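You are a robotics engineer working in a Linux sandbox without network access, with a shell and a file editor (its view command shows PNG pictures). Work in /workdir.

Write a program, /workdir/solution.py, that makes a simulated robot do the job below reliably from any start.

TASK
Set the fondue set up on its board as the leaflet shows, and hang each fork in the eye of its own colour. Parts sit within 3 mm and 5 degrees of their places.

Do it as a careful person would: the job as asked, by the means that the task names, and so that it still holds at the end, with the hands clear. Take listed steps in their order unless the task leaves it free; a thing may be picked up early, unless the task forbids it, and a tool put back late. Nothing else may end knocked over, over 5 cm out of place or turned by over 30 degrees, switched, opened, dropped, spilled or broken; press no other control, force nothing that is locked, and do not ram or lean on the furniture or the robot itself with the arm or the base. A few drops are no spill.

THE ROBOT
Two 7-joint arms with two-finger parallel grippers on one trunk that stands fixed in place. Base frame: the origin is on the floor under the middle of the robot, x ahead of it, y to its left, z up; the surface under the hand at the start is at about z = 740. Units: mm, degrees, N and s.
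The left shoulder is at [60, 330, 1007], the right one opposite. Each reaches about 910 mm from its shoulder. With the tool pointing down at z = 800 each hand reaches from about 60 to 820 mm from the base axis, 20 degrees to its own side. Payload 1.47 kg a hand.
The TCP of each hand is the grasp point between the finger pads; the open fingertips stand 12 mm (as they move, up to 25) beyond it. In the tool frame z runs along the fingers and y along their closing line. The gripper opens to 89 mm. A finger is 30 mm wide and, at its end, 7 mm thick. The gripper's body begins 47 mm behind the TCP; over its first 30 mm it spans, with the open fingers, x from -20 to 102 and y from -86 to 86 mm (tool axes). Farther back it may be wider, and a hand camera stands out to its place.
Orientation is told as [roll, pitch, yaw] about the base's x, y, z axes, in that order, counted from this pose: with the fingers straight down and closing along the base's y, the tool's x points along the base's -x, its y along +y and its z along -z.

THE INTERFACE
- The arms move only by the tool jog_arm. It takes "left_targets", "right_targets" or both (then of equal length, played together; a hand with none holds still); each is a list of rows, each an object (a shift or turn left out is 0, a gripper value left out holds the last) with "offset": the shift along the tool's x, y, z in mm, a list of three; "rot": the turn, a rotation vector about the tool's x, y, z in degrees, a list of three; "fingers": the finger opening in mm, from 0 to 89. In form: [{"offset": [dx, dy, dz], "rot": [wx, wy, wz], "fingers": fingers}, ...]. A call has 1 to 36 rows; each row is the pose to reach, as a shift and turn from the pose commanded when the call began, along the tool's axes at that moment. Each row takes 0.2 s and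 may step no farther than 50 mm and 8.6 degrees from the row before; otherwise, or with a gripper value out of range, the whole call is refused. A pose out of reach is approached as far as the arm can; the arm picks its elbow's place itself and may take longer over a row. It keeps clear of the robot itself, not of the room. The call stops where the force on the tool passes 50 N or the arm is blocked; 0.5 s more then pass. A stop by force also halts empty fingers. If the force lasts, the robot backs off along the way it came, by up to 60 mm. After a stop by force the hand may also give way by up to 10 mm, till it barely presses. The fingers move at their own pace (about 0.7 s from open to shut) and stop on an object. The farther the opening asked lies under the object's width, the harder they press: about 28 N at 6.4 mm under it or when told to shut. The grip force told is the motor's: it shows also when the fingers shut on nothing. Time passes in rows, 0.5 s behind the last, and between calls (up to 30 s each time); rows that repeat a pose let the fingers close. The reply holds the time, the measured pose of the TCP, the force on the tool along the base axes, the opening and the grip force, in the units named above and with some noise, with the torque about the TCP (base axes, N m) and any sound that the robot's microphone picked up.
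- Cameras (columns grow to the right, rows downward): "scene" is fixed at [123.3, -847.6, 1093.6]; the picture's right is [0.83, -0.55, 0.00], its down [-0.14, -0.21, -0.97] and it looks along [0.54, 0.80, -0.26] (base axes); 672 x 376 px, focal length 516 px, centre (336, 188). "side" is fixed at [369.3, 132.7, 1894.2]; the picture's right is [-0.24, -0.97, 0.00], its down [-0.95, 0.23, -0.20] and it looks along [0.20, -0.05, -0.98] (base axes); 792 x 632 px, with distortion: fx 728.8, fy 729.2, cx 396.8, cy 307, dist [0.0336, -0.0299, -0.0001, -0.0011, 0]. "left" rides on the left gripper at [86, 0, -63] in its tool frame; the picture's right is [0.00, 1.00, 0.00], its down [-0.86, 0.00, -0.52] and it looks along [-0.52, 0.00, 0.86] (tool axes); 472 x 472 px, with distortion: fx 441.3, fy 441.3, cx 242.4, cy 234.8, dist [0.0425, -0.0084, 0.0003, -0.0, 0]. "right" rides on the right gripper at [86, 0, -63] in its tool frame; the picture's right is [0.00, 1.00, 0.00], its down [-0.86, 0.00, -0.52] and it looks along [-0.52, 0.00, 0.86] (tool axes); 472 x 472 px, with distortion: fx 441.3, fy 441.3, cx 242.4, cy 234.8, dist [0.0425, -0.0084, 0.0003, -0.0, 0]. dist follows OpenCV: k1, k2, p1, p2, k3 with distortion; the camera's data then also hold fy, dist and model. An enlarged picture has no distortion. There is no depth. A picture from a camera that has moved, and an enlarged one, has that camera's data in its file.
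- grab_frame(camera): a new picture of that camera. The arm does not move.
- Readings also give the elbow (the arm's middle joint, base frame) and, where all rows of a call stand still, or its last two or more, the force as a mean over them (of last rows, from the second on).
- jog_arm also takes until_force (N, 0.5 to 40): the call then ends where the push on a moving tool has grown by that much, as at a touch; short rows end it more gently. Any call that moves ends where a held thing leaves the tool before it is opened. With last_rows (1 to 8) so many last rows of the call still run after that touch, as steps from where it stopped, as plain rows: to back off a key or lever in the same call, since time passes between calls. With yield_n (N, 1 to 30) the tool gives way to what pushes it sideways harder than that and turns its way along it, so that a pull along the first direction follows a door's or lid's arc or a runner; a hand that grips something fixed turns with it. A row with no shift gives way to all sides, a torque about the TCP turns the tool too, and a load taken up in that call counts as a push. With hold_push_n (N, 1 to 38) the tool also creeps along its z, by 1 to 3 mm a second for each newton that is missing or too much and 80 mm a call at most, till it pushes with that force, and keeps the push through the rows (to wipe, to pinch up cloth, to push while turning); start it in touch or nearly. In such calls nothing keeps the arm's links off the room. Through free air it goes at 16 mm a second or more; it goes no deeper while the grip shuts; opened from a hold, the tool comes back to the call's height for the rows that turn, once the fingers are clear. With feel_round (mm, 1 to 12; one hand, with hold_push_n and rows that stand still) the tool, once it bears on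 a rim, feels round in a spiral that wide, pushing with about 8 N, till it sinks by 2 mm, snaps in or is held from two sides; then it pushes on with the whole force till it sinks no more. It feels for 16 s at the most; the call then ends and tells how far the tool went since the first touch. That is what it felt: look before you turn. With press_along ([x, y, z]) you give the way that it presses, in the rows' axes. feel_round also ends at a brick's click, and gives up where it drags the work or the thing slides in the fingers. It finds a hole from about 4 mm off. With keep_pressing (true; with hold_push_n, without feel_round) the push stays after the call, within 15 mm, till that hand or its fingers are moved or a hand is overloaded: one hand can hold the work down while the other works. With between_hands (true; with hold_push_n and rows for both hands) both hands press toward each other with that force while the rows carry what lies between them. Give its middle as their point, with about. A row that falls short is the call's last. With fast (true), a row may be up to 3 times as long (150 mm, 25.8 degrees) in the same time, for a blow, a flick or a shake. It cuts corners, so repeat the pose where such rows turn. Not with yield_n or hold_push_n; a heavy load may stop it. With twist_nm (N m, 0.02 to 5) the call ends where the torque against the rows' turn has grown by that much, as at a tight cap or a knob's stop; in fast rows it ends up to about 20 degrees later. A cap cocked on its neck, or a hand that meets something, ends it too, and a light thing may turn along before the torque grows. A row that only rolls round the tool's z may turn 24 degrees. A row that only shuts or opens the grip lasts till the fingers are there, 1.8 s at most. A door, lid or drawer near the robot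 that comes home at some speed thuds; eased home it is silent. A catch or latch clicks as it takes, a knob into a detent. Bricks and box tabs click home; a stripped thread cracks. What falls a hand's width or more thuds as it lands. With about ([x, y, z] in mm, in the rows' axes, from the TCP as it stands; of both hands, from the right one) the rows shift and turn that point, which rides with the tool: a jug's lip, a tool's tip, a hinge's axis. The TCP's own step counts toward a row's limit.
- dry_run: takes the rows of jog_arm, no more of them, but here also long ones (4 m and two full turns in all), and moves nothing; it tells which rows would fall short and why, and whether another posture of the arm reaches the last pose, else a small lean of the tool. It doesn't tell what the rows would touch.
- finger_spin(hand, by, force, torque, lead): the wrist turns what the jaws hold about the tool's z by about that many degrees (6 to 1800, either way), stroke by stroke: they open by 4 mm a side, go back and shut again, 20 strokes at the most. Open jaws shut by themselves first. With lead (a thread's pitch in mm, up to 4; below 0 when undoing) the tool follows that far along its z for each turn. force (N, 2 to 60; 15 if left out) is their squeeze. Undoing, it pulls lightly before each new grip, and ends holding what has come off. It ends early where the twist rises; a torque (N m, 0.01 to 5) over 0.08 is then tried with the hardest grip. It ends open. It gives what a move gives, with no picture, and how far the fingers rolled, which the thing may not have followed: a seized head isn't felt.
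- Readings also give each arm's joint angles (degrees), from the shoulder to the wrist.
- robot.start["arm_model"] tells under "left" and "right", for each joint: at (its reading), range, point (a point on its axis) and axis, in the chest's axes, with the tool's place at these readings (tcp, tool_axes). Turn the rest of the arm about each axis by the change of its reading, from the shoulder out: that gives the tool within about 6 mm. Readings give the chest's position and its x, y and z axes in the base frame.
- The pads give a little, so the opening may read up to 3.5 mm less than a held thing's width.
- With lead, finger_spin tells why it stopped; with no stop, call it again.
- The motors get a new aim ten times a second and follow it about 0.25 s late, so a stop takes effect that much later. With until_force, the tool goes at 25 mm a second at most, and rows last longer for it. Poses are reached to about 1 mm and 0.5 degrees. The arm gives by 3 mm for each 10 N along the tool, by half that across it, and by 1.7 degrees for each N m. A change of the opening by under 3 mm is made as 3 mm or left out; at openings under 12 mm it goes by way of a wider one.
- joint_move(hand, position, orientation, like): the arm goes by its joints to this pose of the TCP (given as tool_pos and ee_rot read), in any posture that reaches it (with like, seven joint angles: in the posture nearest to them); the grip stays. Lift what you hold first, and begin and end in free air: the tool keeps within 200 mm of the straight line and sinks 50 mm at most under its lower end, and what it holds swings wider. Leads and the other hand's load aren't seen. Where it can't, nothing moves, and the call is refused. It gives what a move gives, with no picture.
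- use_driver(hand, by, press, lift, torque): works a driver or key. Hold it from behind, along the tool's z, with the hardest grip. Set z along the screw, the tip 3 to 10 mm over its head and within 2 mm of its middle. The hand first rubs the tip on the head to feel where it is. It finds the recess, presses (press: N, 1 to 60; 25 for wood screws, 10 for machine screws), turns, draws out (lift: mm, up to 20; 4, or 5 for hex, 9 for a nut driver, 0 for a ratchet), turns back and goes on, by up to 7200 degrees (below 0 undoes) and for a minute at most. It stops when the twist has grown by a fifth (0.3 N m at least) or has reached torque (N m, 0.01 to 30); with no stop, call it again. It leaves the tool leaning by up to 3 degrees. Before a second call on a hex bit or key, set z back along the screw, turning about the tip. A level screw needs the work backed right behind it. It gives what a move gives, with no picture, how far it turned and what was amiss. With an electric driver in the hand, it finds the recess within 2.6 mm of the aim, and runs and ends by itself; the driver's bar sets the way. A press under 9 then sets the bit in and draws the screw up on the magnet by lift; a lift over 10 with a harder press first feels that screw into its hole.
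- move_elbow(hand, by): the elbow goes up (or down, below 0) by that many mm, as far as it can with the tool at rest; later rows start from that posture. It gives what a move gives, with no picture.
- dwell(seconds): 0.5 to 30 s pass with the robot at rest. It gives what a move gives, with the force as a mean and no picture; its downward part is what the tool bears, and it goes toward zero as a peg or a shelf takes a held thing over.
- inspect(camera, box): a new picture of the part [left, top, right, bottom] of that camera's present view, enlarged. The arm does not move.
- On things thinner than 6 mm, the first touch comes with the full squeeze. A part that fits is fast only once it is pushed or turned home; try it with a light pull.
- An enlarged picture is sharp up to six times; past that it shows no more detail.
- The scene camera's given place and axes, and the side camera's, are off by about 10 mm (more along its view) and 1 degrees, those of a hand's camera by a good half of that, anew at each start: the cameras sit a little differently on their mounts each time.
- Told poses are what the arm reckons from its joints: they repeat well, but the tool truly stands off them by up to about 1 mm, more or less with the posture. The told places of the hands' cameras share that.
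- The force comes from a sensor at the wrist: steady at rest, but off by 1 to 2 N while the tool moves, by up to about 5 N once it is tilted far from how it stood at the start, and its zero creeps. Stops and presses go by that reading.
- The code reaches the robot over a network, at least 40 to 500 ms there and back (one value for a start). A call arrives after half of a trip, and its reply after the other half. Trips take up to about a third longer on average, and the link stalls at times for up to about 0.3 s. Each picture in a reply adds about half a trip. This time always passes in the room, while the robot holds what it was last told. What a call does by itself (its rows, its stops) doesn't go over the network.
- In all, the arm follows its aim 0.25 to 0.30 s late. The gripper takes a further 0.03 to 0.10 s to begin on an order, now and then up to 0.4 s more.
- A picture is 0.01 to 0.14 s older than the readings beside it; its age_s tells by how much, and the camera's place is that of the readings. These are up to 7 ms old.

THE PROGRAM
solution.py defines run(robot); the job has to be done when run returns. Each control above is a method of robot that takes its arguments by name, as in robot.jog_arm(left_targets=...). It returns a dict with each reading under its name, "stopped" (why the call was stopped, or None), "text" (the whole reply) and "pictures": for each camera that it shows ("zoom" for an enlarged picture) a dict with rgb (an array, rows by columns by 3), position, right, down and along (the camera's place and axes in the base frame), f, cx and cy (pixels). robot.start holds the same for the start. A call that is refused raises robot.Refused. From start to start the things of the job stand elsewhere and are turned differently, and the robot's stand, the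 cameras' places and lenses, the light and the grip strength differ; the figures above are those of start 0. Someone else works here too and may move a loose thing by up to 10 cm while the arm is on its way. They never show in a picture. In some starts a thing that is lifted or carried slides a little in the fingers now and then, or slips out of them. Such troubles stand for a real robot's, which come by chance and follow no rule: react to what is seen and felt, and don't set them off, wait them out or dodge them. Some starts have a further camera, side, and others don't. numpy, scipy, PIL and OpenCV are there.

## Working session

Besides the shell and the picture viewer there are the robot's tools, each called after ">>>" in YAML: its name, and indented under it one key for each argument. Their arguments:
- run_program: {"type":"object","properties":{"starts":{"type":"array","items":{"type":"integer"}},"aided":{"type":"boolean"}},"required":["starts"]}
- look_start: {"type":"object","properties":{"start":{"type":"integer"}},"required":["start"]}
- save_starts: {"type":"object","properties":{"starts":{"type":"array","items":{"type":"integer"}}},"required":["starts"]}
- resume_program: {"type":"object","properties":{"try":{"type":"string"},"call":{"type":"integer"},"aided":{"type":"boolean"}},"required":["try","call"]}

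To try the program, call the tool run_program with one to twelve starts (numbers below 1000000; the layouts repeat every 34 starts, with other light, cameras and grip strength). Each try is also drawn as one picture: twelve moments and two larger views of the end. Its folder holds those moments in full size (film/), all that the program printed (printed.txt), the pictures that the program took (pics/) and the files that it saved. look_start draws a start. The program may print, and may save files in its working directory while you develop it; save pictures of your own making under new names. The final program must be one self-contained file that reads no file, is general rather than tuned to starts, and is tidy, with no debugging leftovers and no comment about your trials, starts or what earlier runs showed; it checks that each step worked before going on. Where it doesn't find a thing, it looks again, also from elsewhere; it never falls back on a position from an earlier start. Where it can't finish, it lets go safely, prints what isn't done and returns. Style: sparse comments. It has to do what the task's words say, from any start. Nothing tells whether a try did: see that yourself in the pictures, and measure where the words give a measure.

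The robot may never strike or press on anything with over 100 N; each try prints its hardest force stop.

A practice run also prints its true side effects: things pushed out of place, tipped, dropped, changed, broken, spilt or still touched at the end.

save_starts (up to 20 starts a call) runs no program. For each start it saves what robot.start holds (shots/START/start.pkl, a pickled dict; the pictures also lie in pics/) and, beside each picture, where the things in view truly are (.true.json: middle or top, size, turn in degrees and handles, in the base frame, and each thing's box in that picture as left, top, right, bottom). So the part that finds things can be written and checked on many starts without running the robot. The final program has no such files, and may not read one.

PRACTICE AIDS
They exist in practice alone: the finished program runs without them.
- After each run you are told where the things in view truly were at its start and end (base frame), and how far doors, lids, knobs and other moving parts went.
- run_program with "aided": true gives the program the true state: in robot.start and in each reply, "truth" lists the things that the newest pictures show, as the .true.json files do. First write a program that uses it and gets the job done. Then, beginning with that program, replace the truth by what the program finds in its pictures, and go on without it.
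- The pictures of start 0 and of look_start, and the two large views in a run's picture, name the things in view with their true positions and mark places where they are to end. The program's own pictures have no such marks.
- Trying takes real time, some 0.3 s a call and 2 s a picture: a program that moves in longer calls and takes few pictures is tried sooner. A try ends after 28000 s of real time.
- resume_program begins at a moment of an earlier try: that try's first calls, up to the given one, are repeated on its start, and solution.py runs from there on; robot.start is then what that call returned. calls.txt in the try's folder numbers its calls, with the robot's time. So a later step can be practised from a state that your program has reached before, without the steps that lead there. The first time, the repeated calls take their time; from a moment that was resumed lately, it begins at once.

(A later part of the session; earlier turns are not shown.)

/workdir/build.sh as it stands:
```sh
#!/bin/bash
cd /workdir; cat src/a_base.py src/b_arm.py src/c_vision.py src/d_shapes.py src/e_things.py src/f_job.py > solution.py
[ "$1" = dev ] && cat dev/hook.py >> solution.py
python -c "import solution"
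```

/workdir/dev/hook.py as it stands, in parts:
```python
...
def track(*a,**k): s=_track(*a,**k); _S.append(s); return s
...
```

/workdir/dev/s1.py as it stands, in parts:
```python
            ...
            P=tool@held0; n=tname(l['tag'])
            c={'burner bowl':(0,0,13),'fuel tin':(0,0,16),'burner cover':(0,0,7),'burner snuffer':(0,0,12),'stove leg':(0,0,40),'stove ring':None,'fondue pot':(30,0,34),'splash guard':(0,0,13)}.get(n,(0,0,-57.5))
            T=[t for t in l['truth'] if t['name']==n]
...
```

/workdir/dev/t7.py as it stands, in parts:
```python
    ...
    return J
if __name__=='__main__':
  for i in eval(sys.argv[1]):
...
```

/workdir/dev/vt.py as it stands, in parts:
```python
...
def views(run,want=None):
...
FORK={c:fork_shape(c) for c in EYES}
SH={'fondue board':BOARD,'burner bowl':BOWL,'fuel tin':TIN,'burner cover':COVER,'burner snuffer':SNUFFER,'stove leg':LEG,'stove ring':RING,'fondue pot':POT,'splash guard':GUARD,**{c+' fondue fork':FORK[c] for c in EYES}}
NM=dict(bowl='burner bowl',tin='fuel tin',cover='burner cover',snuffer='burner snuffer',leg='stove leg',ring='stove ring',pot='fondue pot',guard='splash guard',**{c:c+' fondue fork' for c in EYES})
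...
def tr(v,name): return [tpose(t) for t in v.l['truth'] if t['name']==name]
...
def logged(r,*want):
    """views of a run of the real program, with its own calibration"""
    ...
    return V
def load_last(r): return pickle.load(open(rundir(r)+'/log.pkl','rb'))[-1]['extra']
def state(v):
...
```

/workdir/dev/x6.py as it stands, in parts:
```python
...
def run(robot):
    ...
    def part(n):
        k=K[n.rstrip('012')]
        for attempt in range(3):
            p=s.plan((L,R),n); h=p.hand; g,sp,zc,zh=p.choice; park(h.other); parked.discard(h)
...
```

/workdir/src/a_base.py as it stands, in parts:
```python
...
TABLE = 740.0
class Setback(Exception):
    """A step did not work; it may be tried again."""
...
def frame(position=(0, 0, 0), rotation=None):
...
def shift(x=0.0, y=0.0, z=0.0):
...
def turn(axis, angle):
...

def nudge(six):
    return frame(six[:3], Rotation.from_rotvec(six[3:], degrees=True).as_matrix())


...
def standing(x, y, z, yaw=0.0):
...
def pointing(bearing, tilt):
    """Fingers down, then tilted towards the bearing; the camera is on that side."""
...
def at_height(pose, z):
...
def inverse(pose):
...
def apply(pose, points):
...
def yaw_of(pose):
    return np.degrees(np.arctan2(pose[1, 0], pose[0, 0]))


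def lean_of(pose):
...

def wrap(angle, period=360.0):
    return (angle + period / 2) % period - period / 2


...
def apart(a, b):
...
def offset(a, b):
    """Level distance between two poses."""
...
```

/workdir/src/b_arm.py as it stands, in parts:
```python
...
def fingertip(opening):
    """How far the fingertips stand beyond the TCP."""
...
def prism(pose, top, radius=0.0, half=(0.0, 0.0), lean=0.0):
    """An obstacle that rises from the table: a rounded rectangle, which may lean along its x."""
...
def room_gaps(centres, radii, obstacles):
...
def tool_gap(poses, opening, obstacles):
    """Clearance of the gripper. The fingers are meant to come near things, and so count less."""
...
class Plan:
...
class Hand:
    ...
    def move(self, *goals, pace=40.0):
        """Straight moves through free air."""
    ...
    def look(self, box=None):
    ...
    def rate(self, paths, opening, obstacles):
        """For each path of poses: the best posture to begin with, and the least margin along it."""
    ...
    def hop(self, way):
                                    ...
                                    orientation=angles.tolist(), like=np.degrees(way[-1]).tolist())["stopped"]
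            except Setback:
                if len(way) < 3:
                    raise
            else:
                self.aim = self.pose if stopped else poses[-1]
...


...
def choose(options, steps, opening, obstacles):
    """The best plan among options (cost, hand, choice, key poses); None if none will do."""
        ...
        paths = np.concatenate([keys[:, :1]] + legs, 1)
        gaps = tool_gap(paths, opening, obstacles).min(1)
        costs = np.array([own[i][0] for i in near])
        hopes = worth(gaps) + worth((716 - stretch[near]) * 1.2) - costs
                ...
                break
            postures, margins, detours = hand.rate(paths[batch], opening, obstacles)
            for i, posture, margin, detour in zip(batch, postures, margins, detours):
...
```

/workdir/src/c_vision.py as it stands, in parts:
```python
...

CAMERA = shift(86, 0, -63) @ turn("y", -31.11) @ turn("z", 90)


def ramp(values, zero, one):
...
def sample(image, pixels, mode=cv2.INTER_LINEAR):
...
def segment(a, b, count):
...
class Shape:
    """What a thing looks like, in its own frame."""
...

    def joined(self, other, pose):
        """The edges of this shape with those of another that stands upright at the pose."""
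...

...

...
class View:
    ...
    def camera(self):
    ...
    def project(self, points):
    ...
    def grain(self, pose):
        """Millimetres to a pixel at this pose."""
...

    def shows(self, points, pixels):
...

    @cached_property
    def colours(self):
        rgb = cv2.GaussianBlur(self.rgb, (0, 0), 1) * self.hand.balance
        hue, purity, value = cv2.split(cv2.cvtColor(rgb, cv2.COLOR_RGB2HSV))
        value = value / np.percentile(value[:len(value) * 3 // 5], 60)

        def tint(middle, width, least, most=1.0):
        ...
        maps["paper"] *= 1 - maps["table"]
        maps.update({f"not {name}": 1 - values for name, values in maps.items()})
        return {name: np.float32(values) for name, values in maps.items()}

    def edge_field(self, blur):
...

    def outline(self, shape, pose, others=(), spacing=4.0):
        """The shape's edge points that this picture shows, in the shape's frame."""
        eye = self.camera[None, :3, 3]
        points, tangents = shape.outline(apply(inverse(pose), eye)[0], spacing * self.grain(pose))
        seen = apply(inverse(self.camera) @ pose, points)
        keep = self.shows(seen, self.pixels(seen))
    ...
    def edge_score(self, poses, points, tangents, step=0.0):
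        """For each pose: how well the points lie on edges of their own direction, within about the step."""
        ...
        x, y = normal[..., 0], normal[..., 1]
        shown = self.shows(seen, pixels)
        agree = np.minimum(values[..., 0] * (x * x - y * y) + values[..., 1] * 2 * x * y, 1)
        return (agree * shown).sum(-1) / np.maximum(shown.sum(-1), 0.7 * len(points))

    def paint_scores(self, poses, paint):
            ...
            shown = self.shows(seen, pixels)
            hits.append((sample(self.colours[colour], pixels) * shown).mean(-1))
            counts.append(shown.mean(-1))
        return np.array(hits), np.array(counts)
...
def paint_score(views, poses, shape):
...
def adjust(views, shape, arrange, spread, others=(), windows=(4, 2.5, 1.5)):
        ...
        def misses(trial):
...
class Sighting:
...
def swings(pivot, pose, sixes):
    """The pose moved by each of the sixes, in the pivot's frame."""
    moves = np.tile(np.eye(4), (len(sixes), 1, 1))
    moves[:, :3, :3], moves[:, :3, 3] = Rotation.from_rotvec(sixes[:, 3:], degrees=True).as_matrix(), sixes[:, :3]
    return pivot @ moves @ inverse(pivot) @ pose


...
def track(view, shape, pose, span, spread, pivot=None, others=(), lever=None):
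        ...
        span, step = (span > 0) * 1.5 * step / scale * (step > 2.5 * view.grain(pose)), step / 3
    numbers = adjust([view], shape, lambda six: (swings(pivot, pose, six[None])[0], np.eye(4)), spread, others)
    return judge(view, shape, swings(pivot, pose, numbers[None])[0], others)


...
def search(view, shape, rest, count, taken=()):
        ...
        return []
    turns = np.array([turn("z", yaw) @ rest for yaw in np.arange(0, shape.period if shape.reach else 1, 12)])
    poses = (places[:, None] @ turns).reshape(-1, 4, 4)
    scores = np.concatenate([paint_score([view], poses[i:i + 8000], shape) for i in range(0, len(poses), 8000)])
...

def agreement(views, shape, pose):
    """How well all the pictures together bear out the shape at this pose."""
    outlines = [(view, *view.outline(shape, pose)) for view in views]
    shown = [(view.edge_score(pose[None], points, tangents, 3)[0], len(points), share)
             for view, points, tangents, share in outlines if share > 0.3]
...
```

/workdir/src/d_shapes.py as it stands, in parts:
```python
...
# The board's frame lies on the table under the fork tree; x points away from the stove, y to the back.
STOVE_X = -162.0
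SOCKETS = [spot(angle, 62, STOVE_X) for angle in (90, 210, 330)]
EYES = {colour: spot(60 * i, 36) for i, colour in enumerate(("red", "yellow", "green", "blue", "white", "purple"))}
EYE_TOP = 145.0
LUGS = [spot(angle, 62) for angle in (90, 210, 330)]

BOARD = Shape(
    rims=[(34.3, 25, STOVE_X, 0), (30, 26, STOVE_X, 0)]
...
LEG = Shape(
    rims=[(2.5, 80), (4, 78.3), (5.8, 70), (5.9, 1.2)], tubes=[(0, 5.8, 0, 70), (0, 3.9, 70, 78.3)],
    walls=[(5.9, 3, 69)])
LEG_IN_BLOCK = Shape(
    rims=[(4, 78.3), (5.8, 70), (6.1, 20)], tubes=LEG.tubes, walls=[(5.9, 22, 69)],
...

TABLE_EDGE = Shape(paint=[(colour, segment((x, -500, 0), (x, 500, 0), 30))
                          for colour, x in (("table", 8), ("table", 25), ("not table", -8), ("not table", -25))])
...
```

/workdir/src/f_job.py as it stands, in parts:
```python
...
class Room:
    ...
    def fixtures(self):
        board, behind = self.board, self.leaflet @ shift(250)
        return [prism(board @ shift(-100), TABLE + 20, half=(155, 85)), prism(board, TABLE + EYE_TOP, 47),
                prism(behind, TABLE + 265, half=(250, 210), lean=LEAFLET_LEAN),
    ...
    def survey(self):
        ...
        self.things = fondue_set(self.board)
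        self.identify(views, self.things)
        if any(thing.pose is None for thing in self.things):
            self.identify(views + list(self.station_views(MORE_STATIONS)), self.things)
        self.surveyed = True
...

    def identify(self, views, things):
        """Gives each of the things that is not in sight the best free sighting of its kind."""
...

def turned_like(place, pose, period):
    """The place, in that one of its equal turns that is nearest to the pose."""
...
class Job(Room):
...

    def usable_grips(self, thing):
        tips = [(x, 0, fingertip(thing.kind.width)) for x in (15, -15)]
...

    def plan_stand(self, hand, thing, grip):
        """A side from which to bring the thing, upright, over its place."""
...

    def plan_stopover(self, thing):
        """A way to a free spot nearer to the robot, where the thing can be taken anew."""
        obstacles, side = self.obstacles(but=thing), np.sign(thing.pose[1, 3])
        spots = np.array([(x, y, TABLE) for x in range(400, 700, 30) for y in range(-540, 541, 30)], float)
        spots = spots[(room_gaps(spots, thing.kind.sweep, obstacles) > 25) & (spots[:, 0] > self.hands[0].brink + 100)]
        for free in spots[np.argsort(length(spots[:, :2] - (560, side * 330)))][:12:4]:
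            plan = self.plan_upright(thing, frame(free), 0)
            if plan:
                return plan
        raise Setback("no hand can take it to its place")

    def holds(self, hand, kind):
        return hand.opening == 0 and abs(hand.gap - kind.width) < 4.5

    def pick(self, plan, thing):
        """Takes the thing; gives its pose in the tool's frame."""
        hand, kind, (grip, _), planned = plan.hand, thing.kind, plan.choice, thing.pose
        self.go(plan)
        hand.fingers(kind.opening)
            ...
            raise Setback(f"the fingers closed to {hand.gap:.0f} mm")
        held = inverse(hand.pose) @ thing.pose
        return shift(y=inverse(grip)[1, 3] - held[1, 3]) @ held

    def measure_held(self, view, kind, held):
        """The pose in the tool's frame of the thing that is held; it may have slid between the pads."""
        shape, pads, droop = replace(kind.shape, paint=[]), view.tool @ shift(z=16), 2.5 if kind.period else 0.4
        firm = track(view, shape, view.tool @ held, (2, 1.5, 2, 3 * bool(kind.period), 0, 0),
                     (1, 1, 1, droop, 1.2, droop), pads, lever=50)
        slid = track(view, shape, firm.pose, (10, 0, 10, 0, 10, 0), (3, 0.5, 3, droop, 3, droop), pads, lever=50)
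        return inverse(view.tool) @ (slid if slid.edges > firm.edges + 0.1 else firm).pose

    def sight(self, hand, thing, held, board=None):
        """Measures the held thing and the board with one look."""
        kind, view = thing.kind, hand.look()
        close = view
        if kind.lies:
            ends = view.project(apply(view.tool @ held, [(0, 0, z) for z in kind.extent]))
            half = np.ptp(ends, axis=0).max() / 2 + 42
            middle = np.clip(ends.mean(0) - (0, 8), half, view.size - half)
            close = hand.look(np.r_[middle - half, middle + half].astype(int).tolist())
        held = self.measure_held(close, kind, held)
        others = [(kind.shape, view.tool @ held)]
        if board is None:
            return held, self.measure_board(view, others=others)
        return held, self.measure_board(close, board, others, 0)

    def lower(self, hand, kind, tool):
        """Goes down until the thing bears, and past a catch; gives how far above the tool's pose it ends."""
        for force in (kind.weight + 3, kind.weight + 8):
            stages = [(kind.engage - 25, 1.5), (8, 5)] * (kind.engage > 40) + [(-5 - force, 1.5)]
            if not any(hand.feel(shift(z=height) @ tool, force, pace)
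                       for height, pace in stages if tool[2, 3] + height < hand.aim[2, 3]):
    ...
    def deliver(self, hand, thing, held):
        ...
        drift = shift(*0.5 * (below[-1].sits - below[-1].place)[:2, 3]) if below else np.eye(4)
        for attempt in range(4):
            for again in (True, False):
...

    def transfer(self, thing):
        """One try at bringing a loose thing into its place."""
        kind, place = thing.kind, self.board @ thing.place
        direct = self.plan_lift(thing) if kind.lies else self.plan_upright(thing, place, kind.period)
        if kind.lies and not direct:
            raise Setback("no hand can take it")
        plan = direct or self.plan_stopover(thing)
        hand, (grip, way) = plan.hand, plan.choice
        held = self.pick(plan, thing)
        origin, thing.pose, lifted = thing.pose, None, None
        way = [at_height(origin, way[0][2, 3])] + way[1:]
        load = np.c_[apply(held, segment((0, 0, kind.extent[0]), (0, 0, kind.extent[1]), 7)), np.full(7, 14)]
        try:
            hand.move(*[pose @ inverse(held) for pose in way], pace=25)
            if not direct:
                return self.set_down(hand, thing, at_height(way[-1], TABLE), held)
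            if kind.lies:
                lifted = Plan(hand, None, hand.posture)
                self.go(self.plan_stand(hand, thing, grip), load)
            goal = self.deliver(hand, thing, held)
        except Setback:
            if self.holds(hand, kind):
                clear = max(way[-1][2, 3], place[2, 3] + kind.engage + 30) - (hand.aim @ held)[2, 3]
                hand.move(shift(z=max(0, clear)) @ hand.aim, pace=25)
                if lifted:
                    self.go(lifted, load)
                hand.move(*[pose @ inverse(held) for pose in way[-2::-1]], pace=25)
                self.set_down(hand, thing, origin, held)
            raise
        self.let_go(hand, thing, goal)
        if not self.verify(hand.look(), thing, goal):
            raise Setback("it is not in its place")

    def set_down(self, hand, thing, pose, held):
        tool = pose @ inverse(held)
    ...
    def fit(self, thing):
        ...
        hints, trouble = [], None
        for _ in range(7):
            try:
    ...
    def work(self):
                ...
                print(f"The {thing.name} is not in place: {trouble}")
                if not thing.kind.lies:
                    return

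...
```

View /workdir/dev/m.png

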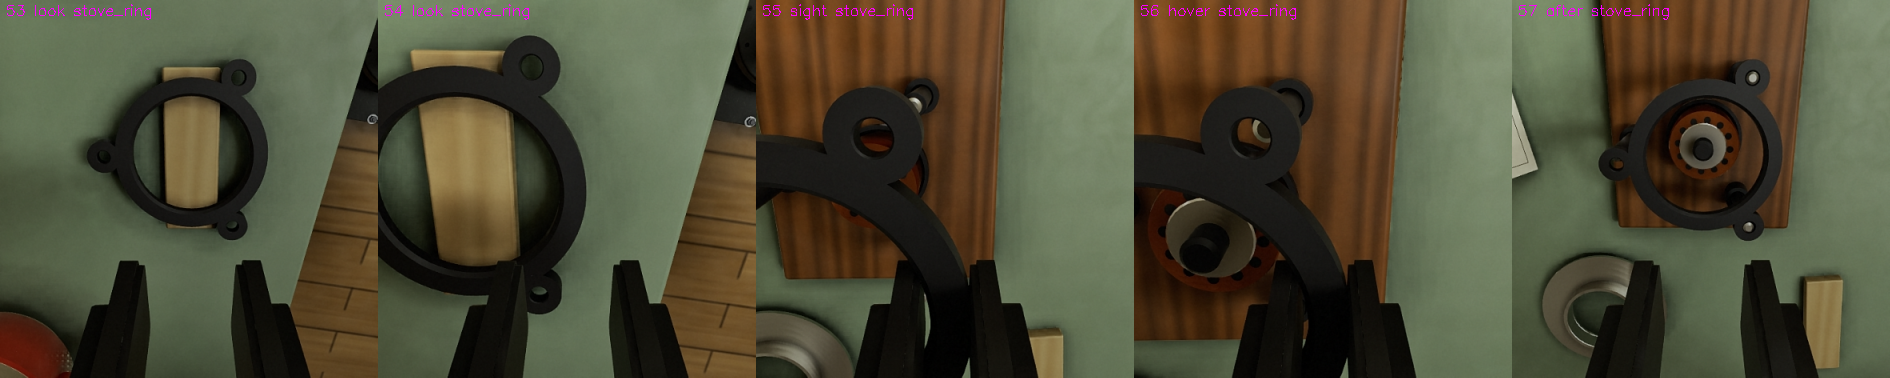

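```bash
cd /workdir; cp -r src dev/src_v1; python - <<'E'
import re
def sub(fn,pairs):
    s=open(fn).read()
    for a,b in pairs:
        assert s.count(a)==1,(fn,a,s.count(a))
        s=s.replace(a,b)
    open(fn,'w').write(s)
sub('src/a_base.py',[
('''def nudge(six):
    return frame(six[:3], Rotation.from_rotvec(six[3:], degrees=True).as_matrix())
''','''def nudge(sixes):
    """The pose for a shift and a rotation vector, or a stack of poses for a stack of them."""
    poses = np.tile(np.eye(4), sixes.shape[:-1] + (1, 1))
    poses[..., :3, :3] = Rotation.from_rotvec(sixes[..., 3:], degrees=True).as_matrix()
    poses[..., :3, 3] = sixes[..., :3]
    return poses
'''),
('''    return np.degrees(np.arctan2(pose[1, 0], pose[0, 0]))
''','''    return np.degrees(np.arctan2(-pose[0, 1], pose[1, 1]))
'''),
('''def wrap(angle''','''def unrolled(pose):
    """The pose turned about its own z so that its x points as far up as it can."""
    return pose @ turn("z", np.degrees(np.arctan2(pose[2, 1], pose[2, 0])))


def wrap(angle'''),
])
sub('src/b_arm.py',[
('''            except Setback:
                if len(way) < 3:
                    raise
''','''            except Setback:
                if len(way) < 3:
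                    return self.move(poses[-1])
'''),
('''        gaps = tool_gap(paths, opening, obstacles).min(1)
''','''        around = obstacles + [prism(frame(hand.other.shoulder), hand.other.shoulder[2] + 200, 110)]
        gaps = tool_gap(paths, opening, around).min(1)
'''),
('hand.rate(paths[batch], opening, obstacles)','hand.rate(paths[batch], opening, around)'),
])
sub('src/c_vision.py',[
('''CAMERA = shift(86, 0, -63) @ turn("y", -31.11) @ turn("z", 90)
''','''CAMERA = shift(86, 0, -63) @ turn("y", -31.11) @ turn("z", 90)
UNSEEN = 0.3  # the score of an edge point that a picture does not show
'''),
('''    def joined(self, other, pose):''','''    @cached_property
    def bare(self):
        """The same without the table round it."""
        return replace(self, paint=[patch for patch in self.paint if patch[0] != "table"])

    def joined(self, other, pose):'''),
('''        maps.update({f"not {name}": 1 - values for name, values in maps.items()})
        return {name: np.float32(values) for name, values in maps.items()}
''','''        return {name: np.uint8(255 * values) for name, values in maps.items()}
'''),
('''        shown = self.shows(seen, pixels)
        agree = np.minimum(values[..., 0] * (x * x - y * y) + values[..., 1] * 2 * x * y, 1)
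        return (agree * shown).sum(-1) / np.maximum(shown.sum(-1), 0.7 * len(points))
''','''        agree = np.minimum(values[..., 0] * (x * x - y * y) + values[..., 1] * 2 * x * y, 1)
        return np.where(self.shows(seen, pixels), agree, UNSEEN).mean(-1)
'''),
('''            hits.append((sample(self.colours[colour], pixels) * shown).mean(-1))
''','''            values = sample(self.colours[colour.split()[-1]], pixels) / np.float32(255)
            hits.append(((1 - values if colour.startswith("not") else values) * shown).mean(-1))
'''),
('''    def outline(self, shape, pose, others=(), spacing=4.0):
        """The shape's edge points that this picture shows, in the shape's frame."""
        eye = self.camera[None, :3, 3]
        points, tangents = shape.outline(apply(inverse(pose), eye)[0], spacing * self.grain(pose))
''','''    def facing(self, shape, pose, spacing):
        """The shape's edge points that face this camera, in the shape's frame."""
        return shape.outline((inverse(pose) @ self.camera)[:3, 3], spacing * self.grain(pose))

    def outline(self, shape, pose, others=(), spacing=4.0):
        """The shape's edge points that this picture shows."""
        eye = self.camera[None, :3, 3]
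        points, tangents = self.facing(shape, pose, spacing)
'''),
('''    moves = np.tile(np.eye(4), (len(sixes), 1, 1))
    moves[:, :3, :3], moves[:, :3, 3] = Rotation.from_rotvec(sixes[:, 3:], degrees=True).as_matrix(), sixes[:, :3]
    return pivot @ moves @ inverse(pivot) @ pose
''','''    return pivot @ nudge(sixes) @ inverse(pivot) @ pose


def refine(views, shape, pose, spread, pivot, others=()):
    six = adjust(views, shape, lambda six: (swings(pivot, pose, six), np.eye(4)), spread, others)
    return swings(pivot, pose, six)
'''),
('''    numbers = adjust([view], shape, lambda six: (swings(pivot, pose, six[None])[0], np.eye(4)), spread, others)
    return judge(view, shape, swings(pivot, pose, numbers[None])[0], others)
''','''    return judge(view, shape, refine([view], shape, pose, spread, pivot, others), others)
'''),
('''    turns = np.array([turn("z", yaw) @ rest for yaw in np.arange(0, shape.period if shape.reach else 1, 12)])
''','''    places = places[::len(places) // 6000 + 1]
    turns = np.array([turn("z", yaw) @ rest for yaw in np.arange(0, shape.period if shape.reach else 1, 12)])
'''),
('''def agreement(views, shape, pose):
    """How well all the pictures together bear out the shape at this pose."""
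    outlines = [(view, *view.outline(shape, pose)) for view in views]
''','''def locate(views, shape, pose, centre, rise, others):
    """Fits a pose to views from several sides, free in all ways; rise is how far up the first view's ray it may be."""
    random, pivot = np.random.default_rng(0), shift(z=centre)
    ray = (views[0].camera - pose @ pivot)[:3, 3]
    poses = np.tile(pose, (9000, 1, 1))
    poses[:, :3, 3] += np.outer(rise * (random.exponential(size=len(poses)) - 0.3), ray / ray[2])
    for step, swing in ((7, 24), (5, 12), (3, 6), (1.5, 3)):
        sixes = random.normal(size=(len(poses), 6)) * np.repeat((step, swing), 3) * random.random((len(poses), 1))
        poses = poses @ pivot @ nudge(sixes) @ inverse(pivot)
        scores = 0.7 * paint_score(views, poses, shape) - (poses @ pivot)[:, 2, 3].clip(None, TABLE + 3) / -20
        for view in views:
            points, tangents = view.facing(shape, pose, 5)
            thin = max(1, len(points) // 45)
            scores += view.edge_score(poses, points[::thin], tangents[::thin], step) / len(views)
        poses = np.repeat(poses[np.argsort(-scores)[:20]], 150, 0)
        pose = poses[0]
    return refine(views, shape, pose, (3, 3, 3, 3, 3, 3), pose @ pivot, others)


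def agreement(views, shape, pose, others=()):
    """How well all the pictures together bear out the shape at this pose."""
    outlines = [(view, *view.outline(shape, pose, others)) for view in views]
'''),
('(poses @ pivot)[:, 2, 3].clip(None, TABLE + 3) / -20','np.maximum(0, TABLE + 3 - (poses @ pivot)[:, 2, 3]) / 20'),
])
sub('src/d_shapes.py',[
('''    rims=[(2.5, 80), (4, 78.3), (5.8, 70), (5.9, 1.2)], tubes=[(0, 5.8, 0, 70), (0, 3.9, 70, 78.3)],
    walls=[(5.9, 3, 69)])
''','''    rims=[(2.5, 80), (4, 78.3), (4, 70), (5.8, 70), (5.9, 1.2)], tubes=[(0, 5.8, 0, 70), (0, 3.9, 70, 78.3)],
    walls=[(5.9, 3, 69), (4, 71, 78)], paint=[("dark", segment((0, 0, 5), (0, 0, 55), 5))])
LEG_LYING = replace(LEG, reach=60, paint=[
    ("dark", segment((0, 0, 30), (0, 0, 40), 3)), ("dark", segment((0, 0, 0), (0, 0, 68), 8)),
    ("not dark", np.vstack([segment((0, y, -10), (0, y, 80), 5) for y in (14, -14)] + [(0, 0, -9), (0, 0, 86)]))])
PIN = Shape(rims=[(2.5, 80)], walls=[(4, 71, 78)])
'''),
('''TABLE_EDGE = Shape(''','''SHAFT = Shape(walls=[(1.8, -110, -37)])
TABLE_EDGE = Shape('''),
])
E
cat > src/e_things.py <<'E'


# ---------------------------------------------------------------- grips and things

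LYING = turn("y", -90)


def pinch(bearing, tilt, low, top, width):
    """A grip across a part's z axis; the pads bear on it between the heights low and top."""
    angle = np.radians(tilt)
    back = np.clip(0.4 * (top - low) / np.tan(max(angle, 0.01)), 7, 15 * np.cos(angle))
    return turn("z", bearing) @ shift(-back, 0, low) @ pointing(0, tilt) @ shift(15, 0, -fingertip(width))


def round_grips(low, top, width, tilts):
    return [(0.35 * tilt, pinch(bearing, tilt, low, top, width)) for bearing in range(-180, 180, 15) for tilt in tilts]


def ring_grips():
    depths = [(0, -9, 0), (4, -9, 12), (9, -9, 24), (8, 0.8, 0)]
    return [(cost, turn("z", lug + angle) @ shift(46.2) @ pinch(bearing, tilt, low, 7, 15))
            for lug in (90, 210, 330) for angle in (45, 60, 75) for bearing in (90, -90) for cost, low, tilt in depths]


def pot_grips():
    return [(0.45 * abs(tilt - 12) + 0.03 * abs(angle - 180) + 8 * (-100 < wrap(angle) * np.sign(bearing) < 0),
             turn("z", angle) @ shift(63.5, 0, 68) @ turn("y", 10) @ pinch(bearing, tilt, -24 - tilt / 5, 0, 6))
            for angle in range(45, 316, 15) for bearing in (90, -90) for tilt in (0, 15, 30)]


def end_grips(height, depths, tilts):
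    """Grips on a rod that lies with its x axis up; the camera looks along it, past its upper end."""
    return [(abs(tilt - tilts[0]) + 2 * (depths[0] - depth),
             shift(-depth, 0, height) @ pointing(180, tilt) @ shift(-15, 0, -fingertip(12)))
            for tilt in tilts for depth in depths]


def cross_grips(heights, depths):
    """Grips from above on a lying rod."""
    return [(0.3 * tilt + 3 * i + 2 * (depths[0] - depth),
             shift(z=height) @ inverse(LYING) @ pinch(bearing, tilt, -depth, 6, 12))
            for i, height in enumerate(heights) for depth in depths for bearing in (0, 180) for tilt in (0, 15, 30, 45)]


@dataclass
class Rod:
    """What more there is to a long thing, which may lie and then has to be stood up."""

    middle: float  # of its thick part
    tail: Shape  # tells one end from the other
    end_grips: list
    cross_grips: list

    def reversal(self, views, pose):
        """The pose end for end, and by how much the pictures favour that."""
        other = pose @ shift(z=2 * self.middle) @ turn("x", 180)
        given, reverse = (sum(view.edge_score(each[None], *view.facing(self.tail, each, 2), 1.5)[0] for view in views)
                          for each in (pose, other))
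        return other, reverse - given


@dataclass(eq=False)
class Kind:
    shape: Shape
    radius: float
    extent: tuple  # along its z axis
    width: float  # between the pads
    opening: float
    engage: float  # how deep it goes into its place
    grips: list  # (cost, pose of the tool) while it stands
    rests: list  # (pose at x = y = 0, looks) for each way in which it may lie; the first is how it is laid out
    weight: float = 0.5
    period: float = 0.0  # the turn that brings it into the same place again; 0 if any will do
    rod: Rod = None

    @property
    def hangs(self):
        return self.extent[0] < 0

    @property
    def sweep(self):
        return 126 if self.shape is POT else self.radius

    @property
    def centre(self):
        return self.rod.middle if self.rod else 0.7 * self.extent[1]

    def lies(self, pose):
        return bool(self.rod) and lean_of(pose) > 40

    def middle(self, pose):
        return apply(pose, [(30 * (self.shape is POT), 0, self.centre)])[0]

    def viewpoint(self, pose, tool):
        view = viewpoint(self.middle(pose), tool, 200 + self.sweep * 0.8)
        return at_height(view, max(view[2, 3], TABLE + 170, tool[2, 3] + 60))

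    def axis(self, pose, count):
        return apply(pose, np.outer(np.linspace(*self.extent, count), (0, 0, 1)))

    def prisms(self, pose, lower=0.0):
        a, b = self.axis(pose, 2)
        top = max(a[2], b[2]) + self.radius * np.sin(np.radians(lean_of(pose))) - lower
        prisms = [rod(a, b, self.radius, top)]
        if self.shape is POT:
            prisms.append(rod(*apply(pose, [(75, 0, 58), (115, 0, 58)]), 12, top + lower))
        return prisms


@dataclass(eq=False)
class Thing:
    name: str
    kind: Kind
    place: np.ndarray  # in the board's frame
    pose: np.ndarray = None  # while it is loose and in sight
    looks: Shape = None  # as it lies there
    sits: np.ndarray = None  # in the board's frame, once it is in place
    holder: list = field(default_factory=list)
    misses: list = field(default_factory=list)  # (hand, grip) of the tries that did not get hold of it
    placings: int = 0


def fondue_set(board):
    """The things in the leaflet's order; of like things, the far ones come first."""
    def far_first(at):
        return -apply(board, [(*at, 0)])[0, :2] @ (1, 0.5)

    def stove(z, yaw=0):
        return standing(STOVE_X, 0, z, yaw)

    def rests(shape, height=0.0, pose=np.eye(4)):
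        """On the table and on the board."""
        return [(shift(z=TABLE + height) @ pose, shape), (shift(z=TABLE + BOARD_TOP + height) @ pose, shape.bare)]

    def fork(shape):
        ends = end_grips(29.5, (10.8, 8, 5.3, 4), (60, 64, 56, 68, 52))
        grips = [(cost, turn("z", yaw) @ grip) for yaw in range(0, 360, 15) for cost, grip in ends[::4]]
        return Kind(shape, 6.5, (-150, 35), 12.5, 22, 115, grips,
                    [(shift(z=TABLE + RACK) @ LYING, shape)] + rests(shape, 6.5, LYING),
                    rod=Rod(0, SHAFT, ends, cross_grips((-15, 5, 22), (8, 5.3, 4))))

    bowl = Kind(BOWL, 29, (0, 26), 57, 74, 6, round_grips(9, 25, 58, (0, 12, 24, 36)), rests(BOWL))
    tin = Kind(TIN, 23.5, (0, 32), 46.5, 62, 23, round_grips(24.5, 31.5, 47, (0, 10, 20, 30)), rests(TIN))
    cover = Kind(COVER, 29, (0, 14), 57, 74, 10, round_grips(2.5, 13, 58, (0, 12, 24, 33)), rests(COVER))
    snuffer = Kind(SNUFFER, 19, (0, 24), 15.5, 32, 6, round_grips(10, 23, 16, (0, 12, 24, 36, 46)), rests(SNUFFER))
    leg = Kind(LEG, 6, (0, 80), 11.5, 28, 18, round_grips(46, 70, 12, (12, 24, 36, 48, 57)),
               [(shift(z=TABLE + 5), LEG_IN_BLOCK)] + rests(LEG_LYING, 6, LYING @ shift(z=-35)) + rests(LEG),
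               rod=Rod(35, PIN, end_grips(62, (4.8, 3.5), (52, 48, 56, 60, 44)), cross_grips((35, 20, 55), (4.8, 3.5))))
    ring = Kind(RING, 74, (0, 8), 14.5, 27, 10, ring_grips(), rests(RING, 12)[:1] + rests(RING), 1, 120)
    pot = Kind(POT, 66, (0, 69), 7.5, 26, 10, pot_grips(), rests(POT), 4.5, 360)
    guard = Kind(GUARD, 68, (0, 26), 78, 89, 10, round_grips(13.5, 25, 79, (0, 10, 20, 30)), rests(GUARD), 1)
    forks = {colour: fork(fork_shape(colour)) for colour in EYES}
    return [Thing("burner bowl", bowl, stove(20)), Thing("fuel tin", tin, stove(24)),
            Thing("burner cover", cover, stove(46)), Thing("snuffer", snuffer, stove(54)),
            *[Thing(f"leg {i + 1}", leg, shift(*at, 20)) for i, at in enumerate(sorted(SOCKETS, key=far_first))],
            Thing("stove ring", ring, stove(90)), Thing("pot", pot, stove(90, -90)),
            Thing("splash guard", guard, stove(149)),
            *[Thing(f"{colour} fork", forks[colour], shift(*EYES[colour], EYE_TOP + 35))
              for colour in sorted(EYES, key=lambda colour: far_first(EYES[colour]))]]
E
python - <<'E'
s=open('/workdir/src/d_shapes.py').read()
s=s.replace("STOVE_X = -162.0\n","STOVE_X = -162.0\nBOARD_TOP = 20.0\n").replace('LUGS = [spot(angle, 62) for angle in (90, 210, 330)]\n','LUGS = [spot(angle, 62) for angle in (90, 210, 330)]\nRACK = 21.0  # the height of the forks\' axes as they are laid out\n')
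open('/workdir/src/d_shapes.py','w').write(s)
E
```

```text
(no output)
```

```bash
cd /workdir; python - <<'E'
def sub(fn,pairs):
    s=open(fn).read()
    for a,b in pairs:
        assert s.count(a)==1,(fn,a,s.count(a))
        s=s.replace(a,b)
    open(fn,'w').write(s)
def block(fn,start,end,new):
    s=open(fn).read(); i=s.index(start); j=s.index(end,i); open(fn,'w').write(s[:i]+new+s[j:])
block('src/e_things.py','''
    def reversal''','''

@dataclass(eq=False)
class Kind''','')
F='src/f_job.py'
sub(F,[
('''        self.identify(views, self.things)
''','''        self.identify(views)
'''),
('self.identify(views + list(self.station_views(MORE_STATIONS)), self.things)','self.identify(views + list(self.station_views(MORE_STATIONS)))'),
('TABLE + 20, half=(155, 85))','TABLE + BOARD_TOP, half=(155, 85))'),
])
block(F,'    def identify(','def turned_like','''    def oriented(self, views, kind, pose, margin=0.0):
        """The pose; or, of a lying rod, the pose end for end if the pictures show it so."""
        if not kind.lies(pose):
            return pose
        pivot, ways = shift(z=kind.centre), []
        for swing in (0, 180):
            poses = np.array([pose @ pivot @ turn("x", swing + angle) @ inverse(pivot) for angle in range(-3, 4)])
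            scores = sum(view.edge_score(poses, *view.facing(kind.rod.tail, poses[3], 2), 1.5) for view in views)
            overhangs = kind.axis(poses[3], 2)[:, 0].min() < self.hands[0].brink - 30
            ways.append((scores.max() - 0.5 * overhangs, poses[scores.argmax()]))
        return ways[1][1] if ways[1][0] > ways[0][0] + margin else pose

    def identify(self, views):
        """Gives each thing that is not yet in sight the best free sighting of its kind, as it is laid out."""
        missing, found = [thing for thing in self.things if thing.pose is None], []
        for kind, view in itertools.product(dict.fromkeys(thing.kind for thing in missing), views):
            rest, looks = kind.rests[0]
            for seen in search(view, looks, rest, 5 if kind.shape is LEG else 2, self.taken()):
                pose = self.oriented(views, kind, seen.pose)
                found.append((agreement(views, looks, pose), kind, pose, looks))
        for score, kind, pose, looks in sorted(found, key=lambda entry: -entry[0]):
            thing = next((thing for thing in missing if thing.kind is kind and thing.pose is None), None)
            if thing and score > 0.6 and room_gaps(pose[None, :3, 3] + (0, 0, 5), 0, self.taken())[0] > 3:
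                self.note(thing, pose, looks, views)

    def note(self, thing, pose, looks, views):
        """Records where a loose thing is, and what it rests on."""
        thing.pose, thing.looks = pose, looks
        if looks is LEG_IN_BLOCK:
            thing.holder = [prism(pose, TABLE + 25, 28)]
        elif thing.kind.hangs and not self.surveyed:
            thing.holder = [rod(*apply(pose, [(0, 0, 30), (0, 0, -100)]), 22, TABLE + 6)]
        elif looks is RING and pose[2, 3] > TABLE + 6:
            slat, score = best_painted(views, SLAT, np.array([pose @ turn("z", yaw) for yaw in range(0, 180, 3)]))
            if score > 0.62:
                thing.holder = [prism(slat, TABLE + 12, half=(58, 19))]

    def rests(self, thing):
        return thing.kind.rests + [(shift(z=TABLE + thing.place[2, 3]), thing.kind.shape.bare)]

    def find(self, thing, hints):
        """Looks for a thing in its place, round the hints, and then all over the table."""
        kind, place, tried = thing.kind, self.board @ thing.place, []
        if any(offset(hint, place) < 110 for hint in hints) and self.examine(thing, place, kind.shape.bare):
            return
        near = (self.view_of((*hint[:2, 3], TABLE + 20), distance) for distance in (300, 420) for hint in hints)
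        for view in itertools.chain(near, self.station_views(STATIONS + MORE_STATIONS)):
            sightings = [(seen, looks) for rest, looks in self.rests(thing)
                         for seen in search(view, looks, rest, 2, self.taken() + tried)]
            seen, looks = max(sightings, key=lambda entry: entry[0].quality, default=(None, None))
            if seen and seen.quality > 0.55:
                if self.examine(thing, seen.pose, looks, [view]):
                    return
                tried.append(prism(frame(kind.middle(seen.pose)), seen.pose[2, 3] + 10, 15))
        raise Setback("it is not to be seen")

    def examine(self, thing, pose, looks, earlier=()):
        """Looks at a supposed pose from two sides; if the thing is thereabouts, records just where."""
        kind, board = thing.kind, self.board
        target, distance = kind.middle(pose), 230 + 0.5 * kind.sweep
        first = self.view_of(target, distance, bearing=-45)
        views = [*earlier, first, self.view_of(target, distance, [first.hand], 45)]
        if offset(pose, board @ thing.place) < 40:
            board = self.measure_board(views[-1], others=[(looks, pose)])
        others = [(self.scene(), board)]
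        pose = locate(views, looks, pose, kind.centre, 35 if earlier else 6, others)
        pose = unrolled(pose) if lean_of(pose) > 8 and not kind.period else pose
        pose, pivot = self.oriented(views, kind, pose), shift(z=kind.centre)
        for rest, appearance in self.rests(thing):
            even = standing(*(pose @ pivot)[:2, 3], 0, yaw_of(pose)) @ rest
            distance, angle = apart(even @ pivot, pose @ pivot)
            if distance < 2.5 and angle < 4:
                looks = appearance
                pose = refine(views, looks, even, level(looks, 2, 2), frame(kind.middle(even)), others)
                break
        else:
            looks = kind.shape.bare
        if agreement(views, looks, pose, others) < 0.62:
            return False
        if not self.settle(thing, pose, board):
            self.note(thing, pose, looks, views)
        return True

    def confirm(self, view, thing, span):
        """Measures a loose thing anew."""
        looks, others = thing.looks, [(self.scene(), self.board)]
        seen = track(view, looks, thing.pose, level(looks, span, span / 2), level(looks, 3, 2), others=others)
        if seen.edges < 0.4 or seen.paint < 0.5 or self.oriented([view], thing.kind, seen.pose, 0.15) is not seen.pose:
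            raise Setback("it is not as it was")
        self.note(thing, seen.pose, looks, [view])

    def verify(self, view, thing, pose):
        """Whether one picture leaves no doubt that the thing sits in its place, near this pose."""
        looks = thing.kind.shape.bare
        board = self.measure_board(view, others=[(looks, pose)])
        others = [(self.scene(), board)]
        seen = track(view, looks, pose, level(looks, 3, 4), level(looks, 2, 2), others=others)
        free = track(view, looks, seen.pose, (8, 8, 6, 0, 0, 0), (4, 4, 4, 5, 5, 3), others=others)
        return seen.edges > max(0.5, free.edges - 0.06) and seen.paint > 0.45 and self.settle(thing, seen.pose, board)

    def settle(self, thing, pose, board):
        """Records that the thing sits in its place, if this pose is near enough to that."""
        distance, angle = apart(turned_like(board @ thing.place, pose, thing.kind.period), pose)
        if distance < 2.6 and angle < (2.5 if thing.placings < 3 else 4):
            thing.sits = inverse(board) @ pose
        return thing.sits is not None


''')
block(F,'    def usable_grips','    def plan_stand','''    def usable(self, thing, grips):
        """(cost, hand, grip) for the grips that keep the fingers off the table; what has failed costs more."""
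        tips = [(x, 0, fingertip(thing.kind.width)) for x in (15, -15)]
        clear = [(cost, grip) for cost, grip in grips if apply(thing.pose @ grip, tips)[:, 2].min() > TABLE + 0.6]
        return [(cost + 3 * (hand in self.parked)
                 + sum(5 + 15 * (failed is grip) for other, failed in thing.misses if other is hand), hand, grip)
                for hand in self.hands for cost, grip in clear]

    def plan_direct(self, thing):
        if thing.kind.lies(thing.pose):
            return self.plan_lift(thing)
        return self.plan_carry(thing, self.board @ thing.place, thing.kind.period)

    def plan_carry(self, thing, goal, period):
        """A grip, and a way to the goal; this may be turned about the vertical by whole periods."""
        kind, start, obstacles = thing.kind, thing.pose, self.obstacles(but=thing)
        lies, hang = kind.lies(start), start[2, 3] - kind.axis(start, 2)[:, 2].min()
        sweep = max(map(abs, kind.extent)) if lies else kind.sweep
        via, height = carry_way(shift(z=-hang) @ start, goal, sweep, obstacles, self.hands[0].brink)
        height += hang
        top, options = max(height, goal[2, 3] + 90 + hang / 2), []

        def posed(at, z, spin):
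            return frame((*at, z), (turn("z", yaw_of(start) + spin - yaw_of(goal)) @ goal)[:3, :3])

        for cost, hand, grip in self.usable(thing, kind.rod.cross_grips if lies else kind.grips):
            tool, natural = start @ grip, hand.bearing(goal) - hand.bearing(start)
            swing = abs(wrap(yaw_of(tool) + 180 - hand.bearing(tool)))
            if swing > 100 and lean_of(tool) < 165 and lean_of(start) < 5:
                continue
            first, pick = wrap(yaw_of(goal) - yaw_of(start), period) if period else natural, self.pick_keys(thing, grip)
            for spin in [first + n * (period or 30) for n in range(-2, 3) if abs(first + n * period) < 280]:
                end = posed(goal[:2, 3], goal[2, 3], spin)
                way = [posed(start[:2, 3], height, 0), posed(via[:2], top, spin / 2), at_height(end, top)]
                keys = pick + [pose @ grip for pose in way] + self.leave_keys(thing, end, grip)
                options.append((cost + 0.04 * swing + 0.03 * abs(spin - natural), hand, (grip, way, end), keys))
        return choose(options, [2, 3, 2, 5, 5, 4, 2, 2], kind.opening, obstacles)

    def plan_lift(self, thing):
        """A grip on a lying thing, for a hand that can also stand it in its place."""
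        options = []
        for (cost, hand, grip), outwards in itertools.product(self.usable(thing, thing.kind.rod.end_grips), (0, -70, 90)):
            raised = shift(*spot(hand.bearing(thing.pose), outwards), 170) @ thing.pose
            way = [shift(z=50) @ thing.pose, raised]
            keys = self.pick_keys(thing, grip) + [pose @ grip for pose in way]
            risk = max(0, hand.brink + 90 - raised[0, 3]) / 5 + abs(outwards) / 40
            options.append((cost + risk, hand, (grip, way, None), keys))
        while options:
            plan = choose(options, [2, 3, 2, 4], thing.kind.opening, self.obstacles(but=thing))
            if plan is None or self.plan_stand(plan.hand, thing, plan.choice[0]):
                return plan
            options = [option for option in options if option[1] is not plan.hand]
        return None

''')
block(F,'    def plan_stopover','    def holds','''    def plan_stopover(self, thing):
        """A way to a free spot from which the thing can be taken to its place."""
        kind, obstacles = thing.kind, self.obstacles(but=thing)
        lies, goals = kind.lies(thing.pose), []
        for x, y in itertools.product(range(400, 700, 30), range(-540, 541, 30)):
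            goal = shift(x, y, TABLE + kind.radius) @ LYING if lies else shift(x, y, TABLE)
            free = room_gaps(kind.axis(goal, 8) * (1, 1, 0), kind.sweep, obstacles).min()
            if free > (40 if lies else 25) and x > self.hands[0].brink + 100:
                goals.append((np.hypot(x - 530, abs(y) - 330) + 0.3 * offset(goal, thing.pose), goal))
        for _, goal in sorted(goals, key=lambda entry: entry[0])[:32:4]:
            plan = self.plan_carry(thing, goal, 360 * lies)
            if plan and self.plan_direct(replace(thing, pose=plan.choice[2], misses=[])):
                return plan
        raise Setback("no hand can take it to its place")

''')
sub(F,[
("hand, kind, (grip, _), planned = plan.hand, thing.kind, plan.choice, thing.pose\n","hand, kind, grip, planned = plan.hand, thing.kind, plan.choice[0], thing.pose\n        thing.misses.append((hand, grip))\n"),
('''        held = inverse(hand.pose) @ thing.pose
''','''        thing.misses.pop()
        held = inverse(hand.pose) @ thing.pose
'''),
('for attempt in range(4):','for attempt in range(3):'),
('for _ in range(7):','for _ in range(9):'),
('if not thing.kind.lies:\n                    return','if not thing.kind.hangs:\n                    return'),
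])
block(F,'    def measure_held','    def lower','''    def measure_held(self, view, kind, held):
        """The pose in the tool's frame of the thing that is held; it may have slid between the pads."""
        shape, pads = kind.shape.bare, view.tool @ shift(z=16)
        span, spread = (2, 1.5, 2, 0, 0, 0), np.array([1, 1, 1, 0.4, 1.2, 0.4])
        if kind.period:  # pinched at its rim, it droops and swings
            span, spread = (0, 0, 2, 4, 0, 6), np.array([0.5, 1, 1, 2.5, 1.2, 3])
        firm = track(view, shape, view.tool @ held, span, spread, pads, lever=50).pose
        slid = track(view, shape, firm, (13, 0, 13, 0, 14, 0), np.maximum(spread, (3, 0, 3, 0, 3, 0)), pads, lever=50).pose
        scores = view.edge_score(np.array([firm, slid]), *view.outline(shape, firm)[:2])
        return inverse(view.tool) @ (slid if scores[1] > scores[0] + 0.08 else firm)

    def sight(self, hand, thing, held, board=None):
        """Measures the held thing and the board with one look."""
        kind, view = thing.kind, hand.look()
        close, rough = view, self.measure_held(view, kind, held)
        if kind.hangs:
            held = rough if apart(rough, held)[0] > 3 else held
            ends = view.project(kind.axis(view.tool @ held, 2))
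            half = np.ptp(ends, axis=0).max() / 2 + 42
            middle = np.clip(ends.mean(0) - (0, 8), half, view.size - half)
            close = hand.look(np.r_[middle - half, middle + half].astype(int).tolist())
        held = self.measure_held(close, kind, held) if kind.hangs else rough
        others = [(kind.shape, view.tool @ held)]
        if board is None:
            return held, self.measure_board(view, others=others)
        return held, self.measure_board(close, board, others, 0)

''')
block(F,'    def transfer','    def set_down','''    def transfer(self, thing):
        """One try at bringing a loose thing into its place, or to a spot from which that can be done."""
        kind, planned, direct = thing.kind, thing.pose, self.plan_direct(thing)
        plan = direct or self.plan_stopover(thing)
        hand, (grip, way, end) = plan.hand, plan.choice
        held = self.pick(plan, thing)
        origin, thing.pose, lifted = thing.pose, None, None
        way = [origin @ inverse(planned) @ way[0]] + way[1:]
        load = np.c_[kind.axis(held, 7), np.full(7, 14)]
        try:
            hand.move(*[pose @ inverse(held) for pose in way], pace=25)
            if not direct:
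                return self.set_down(hand, thing, end, held)
            if kind.lies(origin):
                lifted = Plan(hand, None, hand.posture)
                self.go(self.plan_stand(hand, thing, grip), load)
            goal = self.deliver(hand, thing, held)
        except Setback:
            if self.holds(hand, kind):
                clear = max(way[-1][2, 3], TABLE + thing.place[2, 3] + kind.engage + 30) - (hand.aim @ held)[2, 3]
                hand.move(shift(z=max(0, clear)) @ hand.aim, pace=25)
                if lifted:
                    self.go(lifted, load)
                hand.move(*[pose @ inverse(held) for pose in way[-2::-1]], pace=25)
                self.set_down(hand, thing, origin, held)
            raise
        self.let_go(hand, thing, goal)
        thing.placings += 1
        sure = kind.shape is not POT and self.verify(hand.look(), thing, goal)
        if not sure and not self.examine(thing, goal, kind.shape.bare):
            raise Setback("it is not in its place")

''')
E
./build.sh && cd dev && cat > w1.py <<'E'
# survey test on logs of the real program
from vt import *
import glob
TN={'snuffer':'burner snuffer','pot':'fondue pot'}
def tname(n): return TN.get(n,'stove leg' if 'leg' in n else n.replace(' fork',' fondue fork'))
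def job(V,brink=None):
    J=Job.__new__(Job); J.surveyed=False; J.parked=set(); J.hands=list({v.hand.name:v.hand for v in V}.values()); return J
if __name__=='__main__':
  for r in sorted(glob.glob(sys.argv[1])):
    if not os.path.exists(r+'/log.pkl'): continue
    V=logged(r,'survey')[:8]; e=logged(r,'look')[0].l['extra']; J=job(V); J.board=e['board']; J.leaflet=e['leaflet']; J.things=fondue_set(J.board)
    J.hands[0].brink=best_painted(V[:4], TABLE_EDGE, np.array([shift(x, 0, TABLE) for x in range(200, 480, 4)]))[0][0, 3]
    t0=time.time(); J.identify(V); out=[]
    for t in J.things:
        T=[T for v in V for T in tr(v,tname(t.name))]
        if t.pose is None: out.append(t.name+' MISSING'); continue
        if T:
            U=min(T,key=lambda U:offset(U,t.pose)); a=wrap(apart(t.pose,U)[1],t.kind.shape.period) if t.kind.shape.reach else 0
            out.append('%s %.2f'%(t.name.split()[-1 if 'fork' not in t.name else 0],agreement(V,t.looks,t.pose))+(' D%.1f'%offset(U,t.pose) if offset(U,t.pose)>3 else '')+(' A%.0f'%a if abs(a)>3 else ''))
    print(r[-11:],'%.0fs'%(time.time()-t0),' '.join(out),flush=True)
  import resource; print(resource.getrusage(0).ru_maxrss/1000)
E
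OMP_NUM_THREADS=1 python w1.py '/workdir/runs/01[24]*'
```

```text
012_start40 18s bowl 0.95 tin 0.95 cover 0.96 snuffer 0.86 1 0.79 2 0.78 3 0.77 ring 0.79 pot 0.91 guard 0.79 green 0.88 yellow 0.88 blue 0.90 red 0.88 white 0.88
012_start43 18s bowl 0.95 tin 0.95 cover 0.99 snuffer 0.83 1 0.79 2 0.78 3 0.77 ring 0.77 pot 0.89 guard 0.88 green 0.88 yellow 0.89 blue 0.89 red 0.89 white 0.86
014_start44 17s bowl 0.95 tin 0.94 cover 0.98 snuffer 0.81 1 0.83 2 0.80 3 0.77 ring 0.73 pot 0.93 guard 0.87 green 0.90 yellow 0.86 blue 0.91 red 0.91 white 0.85
014_start45 15s bowl 0.97 tin 0.94 cover 0.99 snuffer 0.84 1 0.84 2 0.83 3 0.80 ring 0.75 pot 0.85 guard 0.84 green 0.87 yellow 0.90 blue 0.92 red 0.91 white 0.89
014_start46 16s bowl 0.95 tin 0.94 cover 0.98 snuffer 0.83 1 0.79 2 0.79 3 0.77 ring 0.74 pot 0.91 guard 0.86 green 0.81 yellow 0.91 blue 0.90 red 0.88 white 0.87
014_start47 17s bowl 0.94 tin 0.90 cover 1.00 snuffer 0.82 1 0.79 2 0.78 3 0.76 ring 0.74 pot 0.87 guard 0.85 green 0.87 yellow 0.88 blue 0.88 red 0.89 white 0.86
014_start48 16s bowl 0.97 tin 0.95 cover 1.00 snuffer 0.85 1 0.80 2 0.80 3 0.80 ring 0.76 pot 0.95 guard 0.86 green 0.89 yellow 0.91 blue 0.91 red 0.90 white 0.89
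014_start49 17s bowl 0.97 tin 0.92 D3.1 cover 0.98 snuffer 0.80 1 0.79 2 0.77 3 0.77 ring 0.81 pot 0.87 guard 0.87 green 0.89 yellow 0.85 blue 0.87 red 0.88 white 0.84
014_start51 14s bowl 0.70 tin 0.93 cover 0.99 snuffer 0.80 1 0.82 2 0.80 3 0.80 ring 0.75 pot 0.92 guard 0.85 green 0.81 yellow 0.85 blue 0.89 red 0.87 white 0.86
506.948
```

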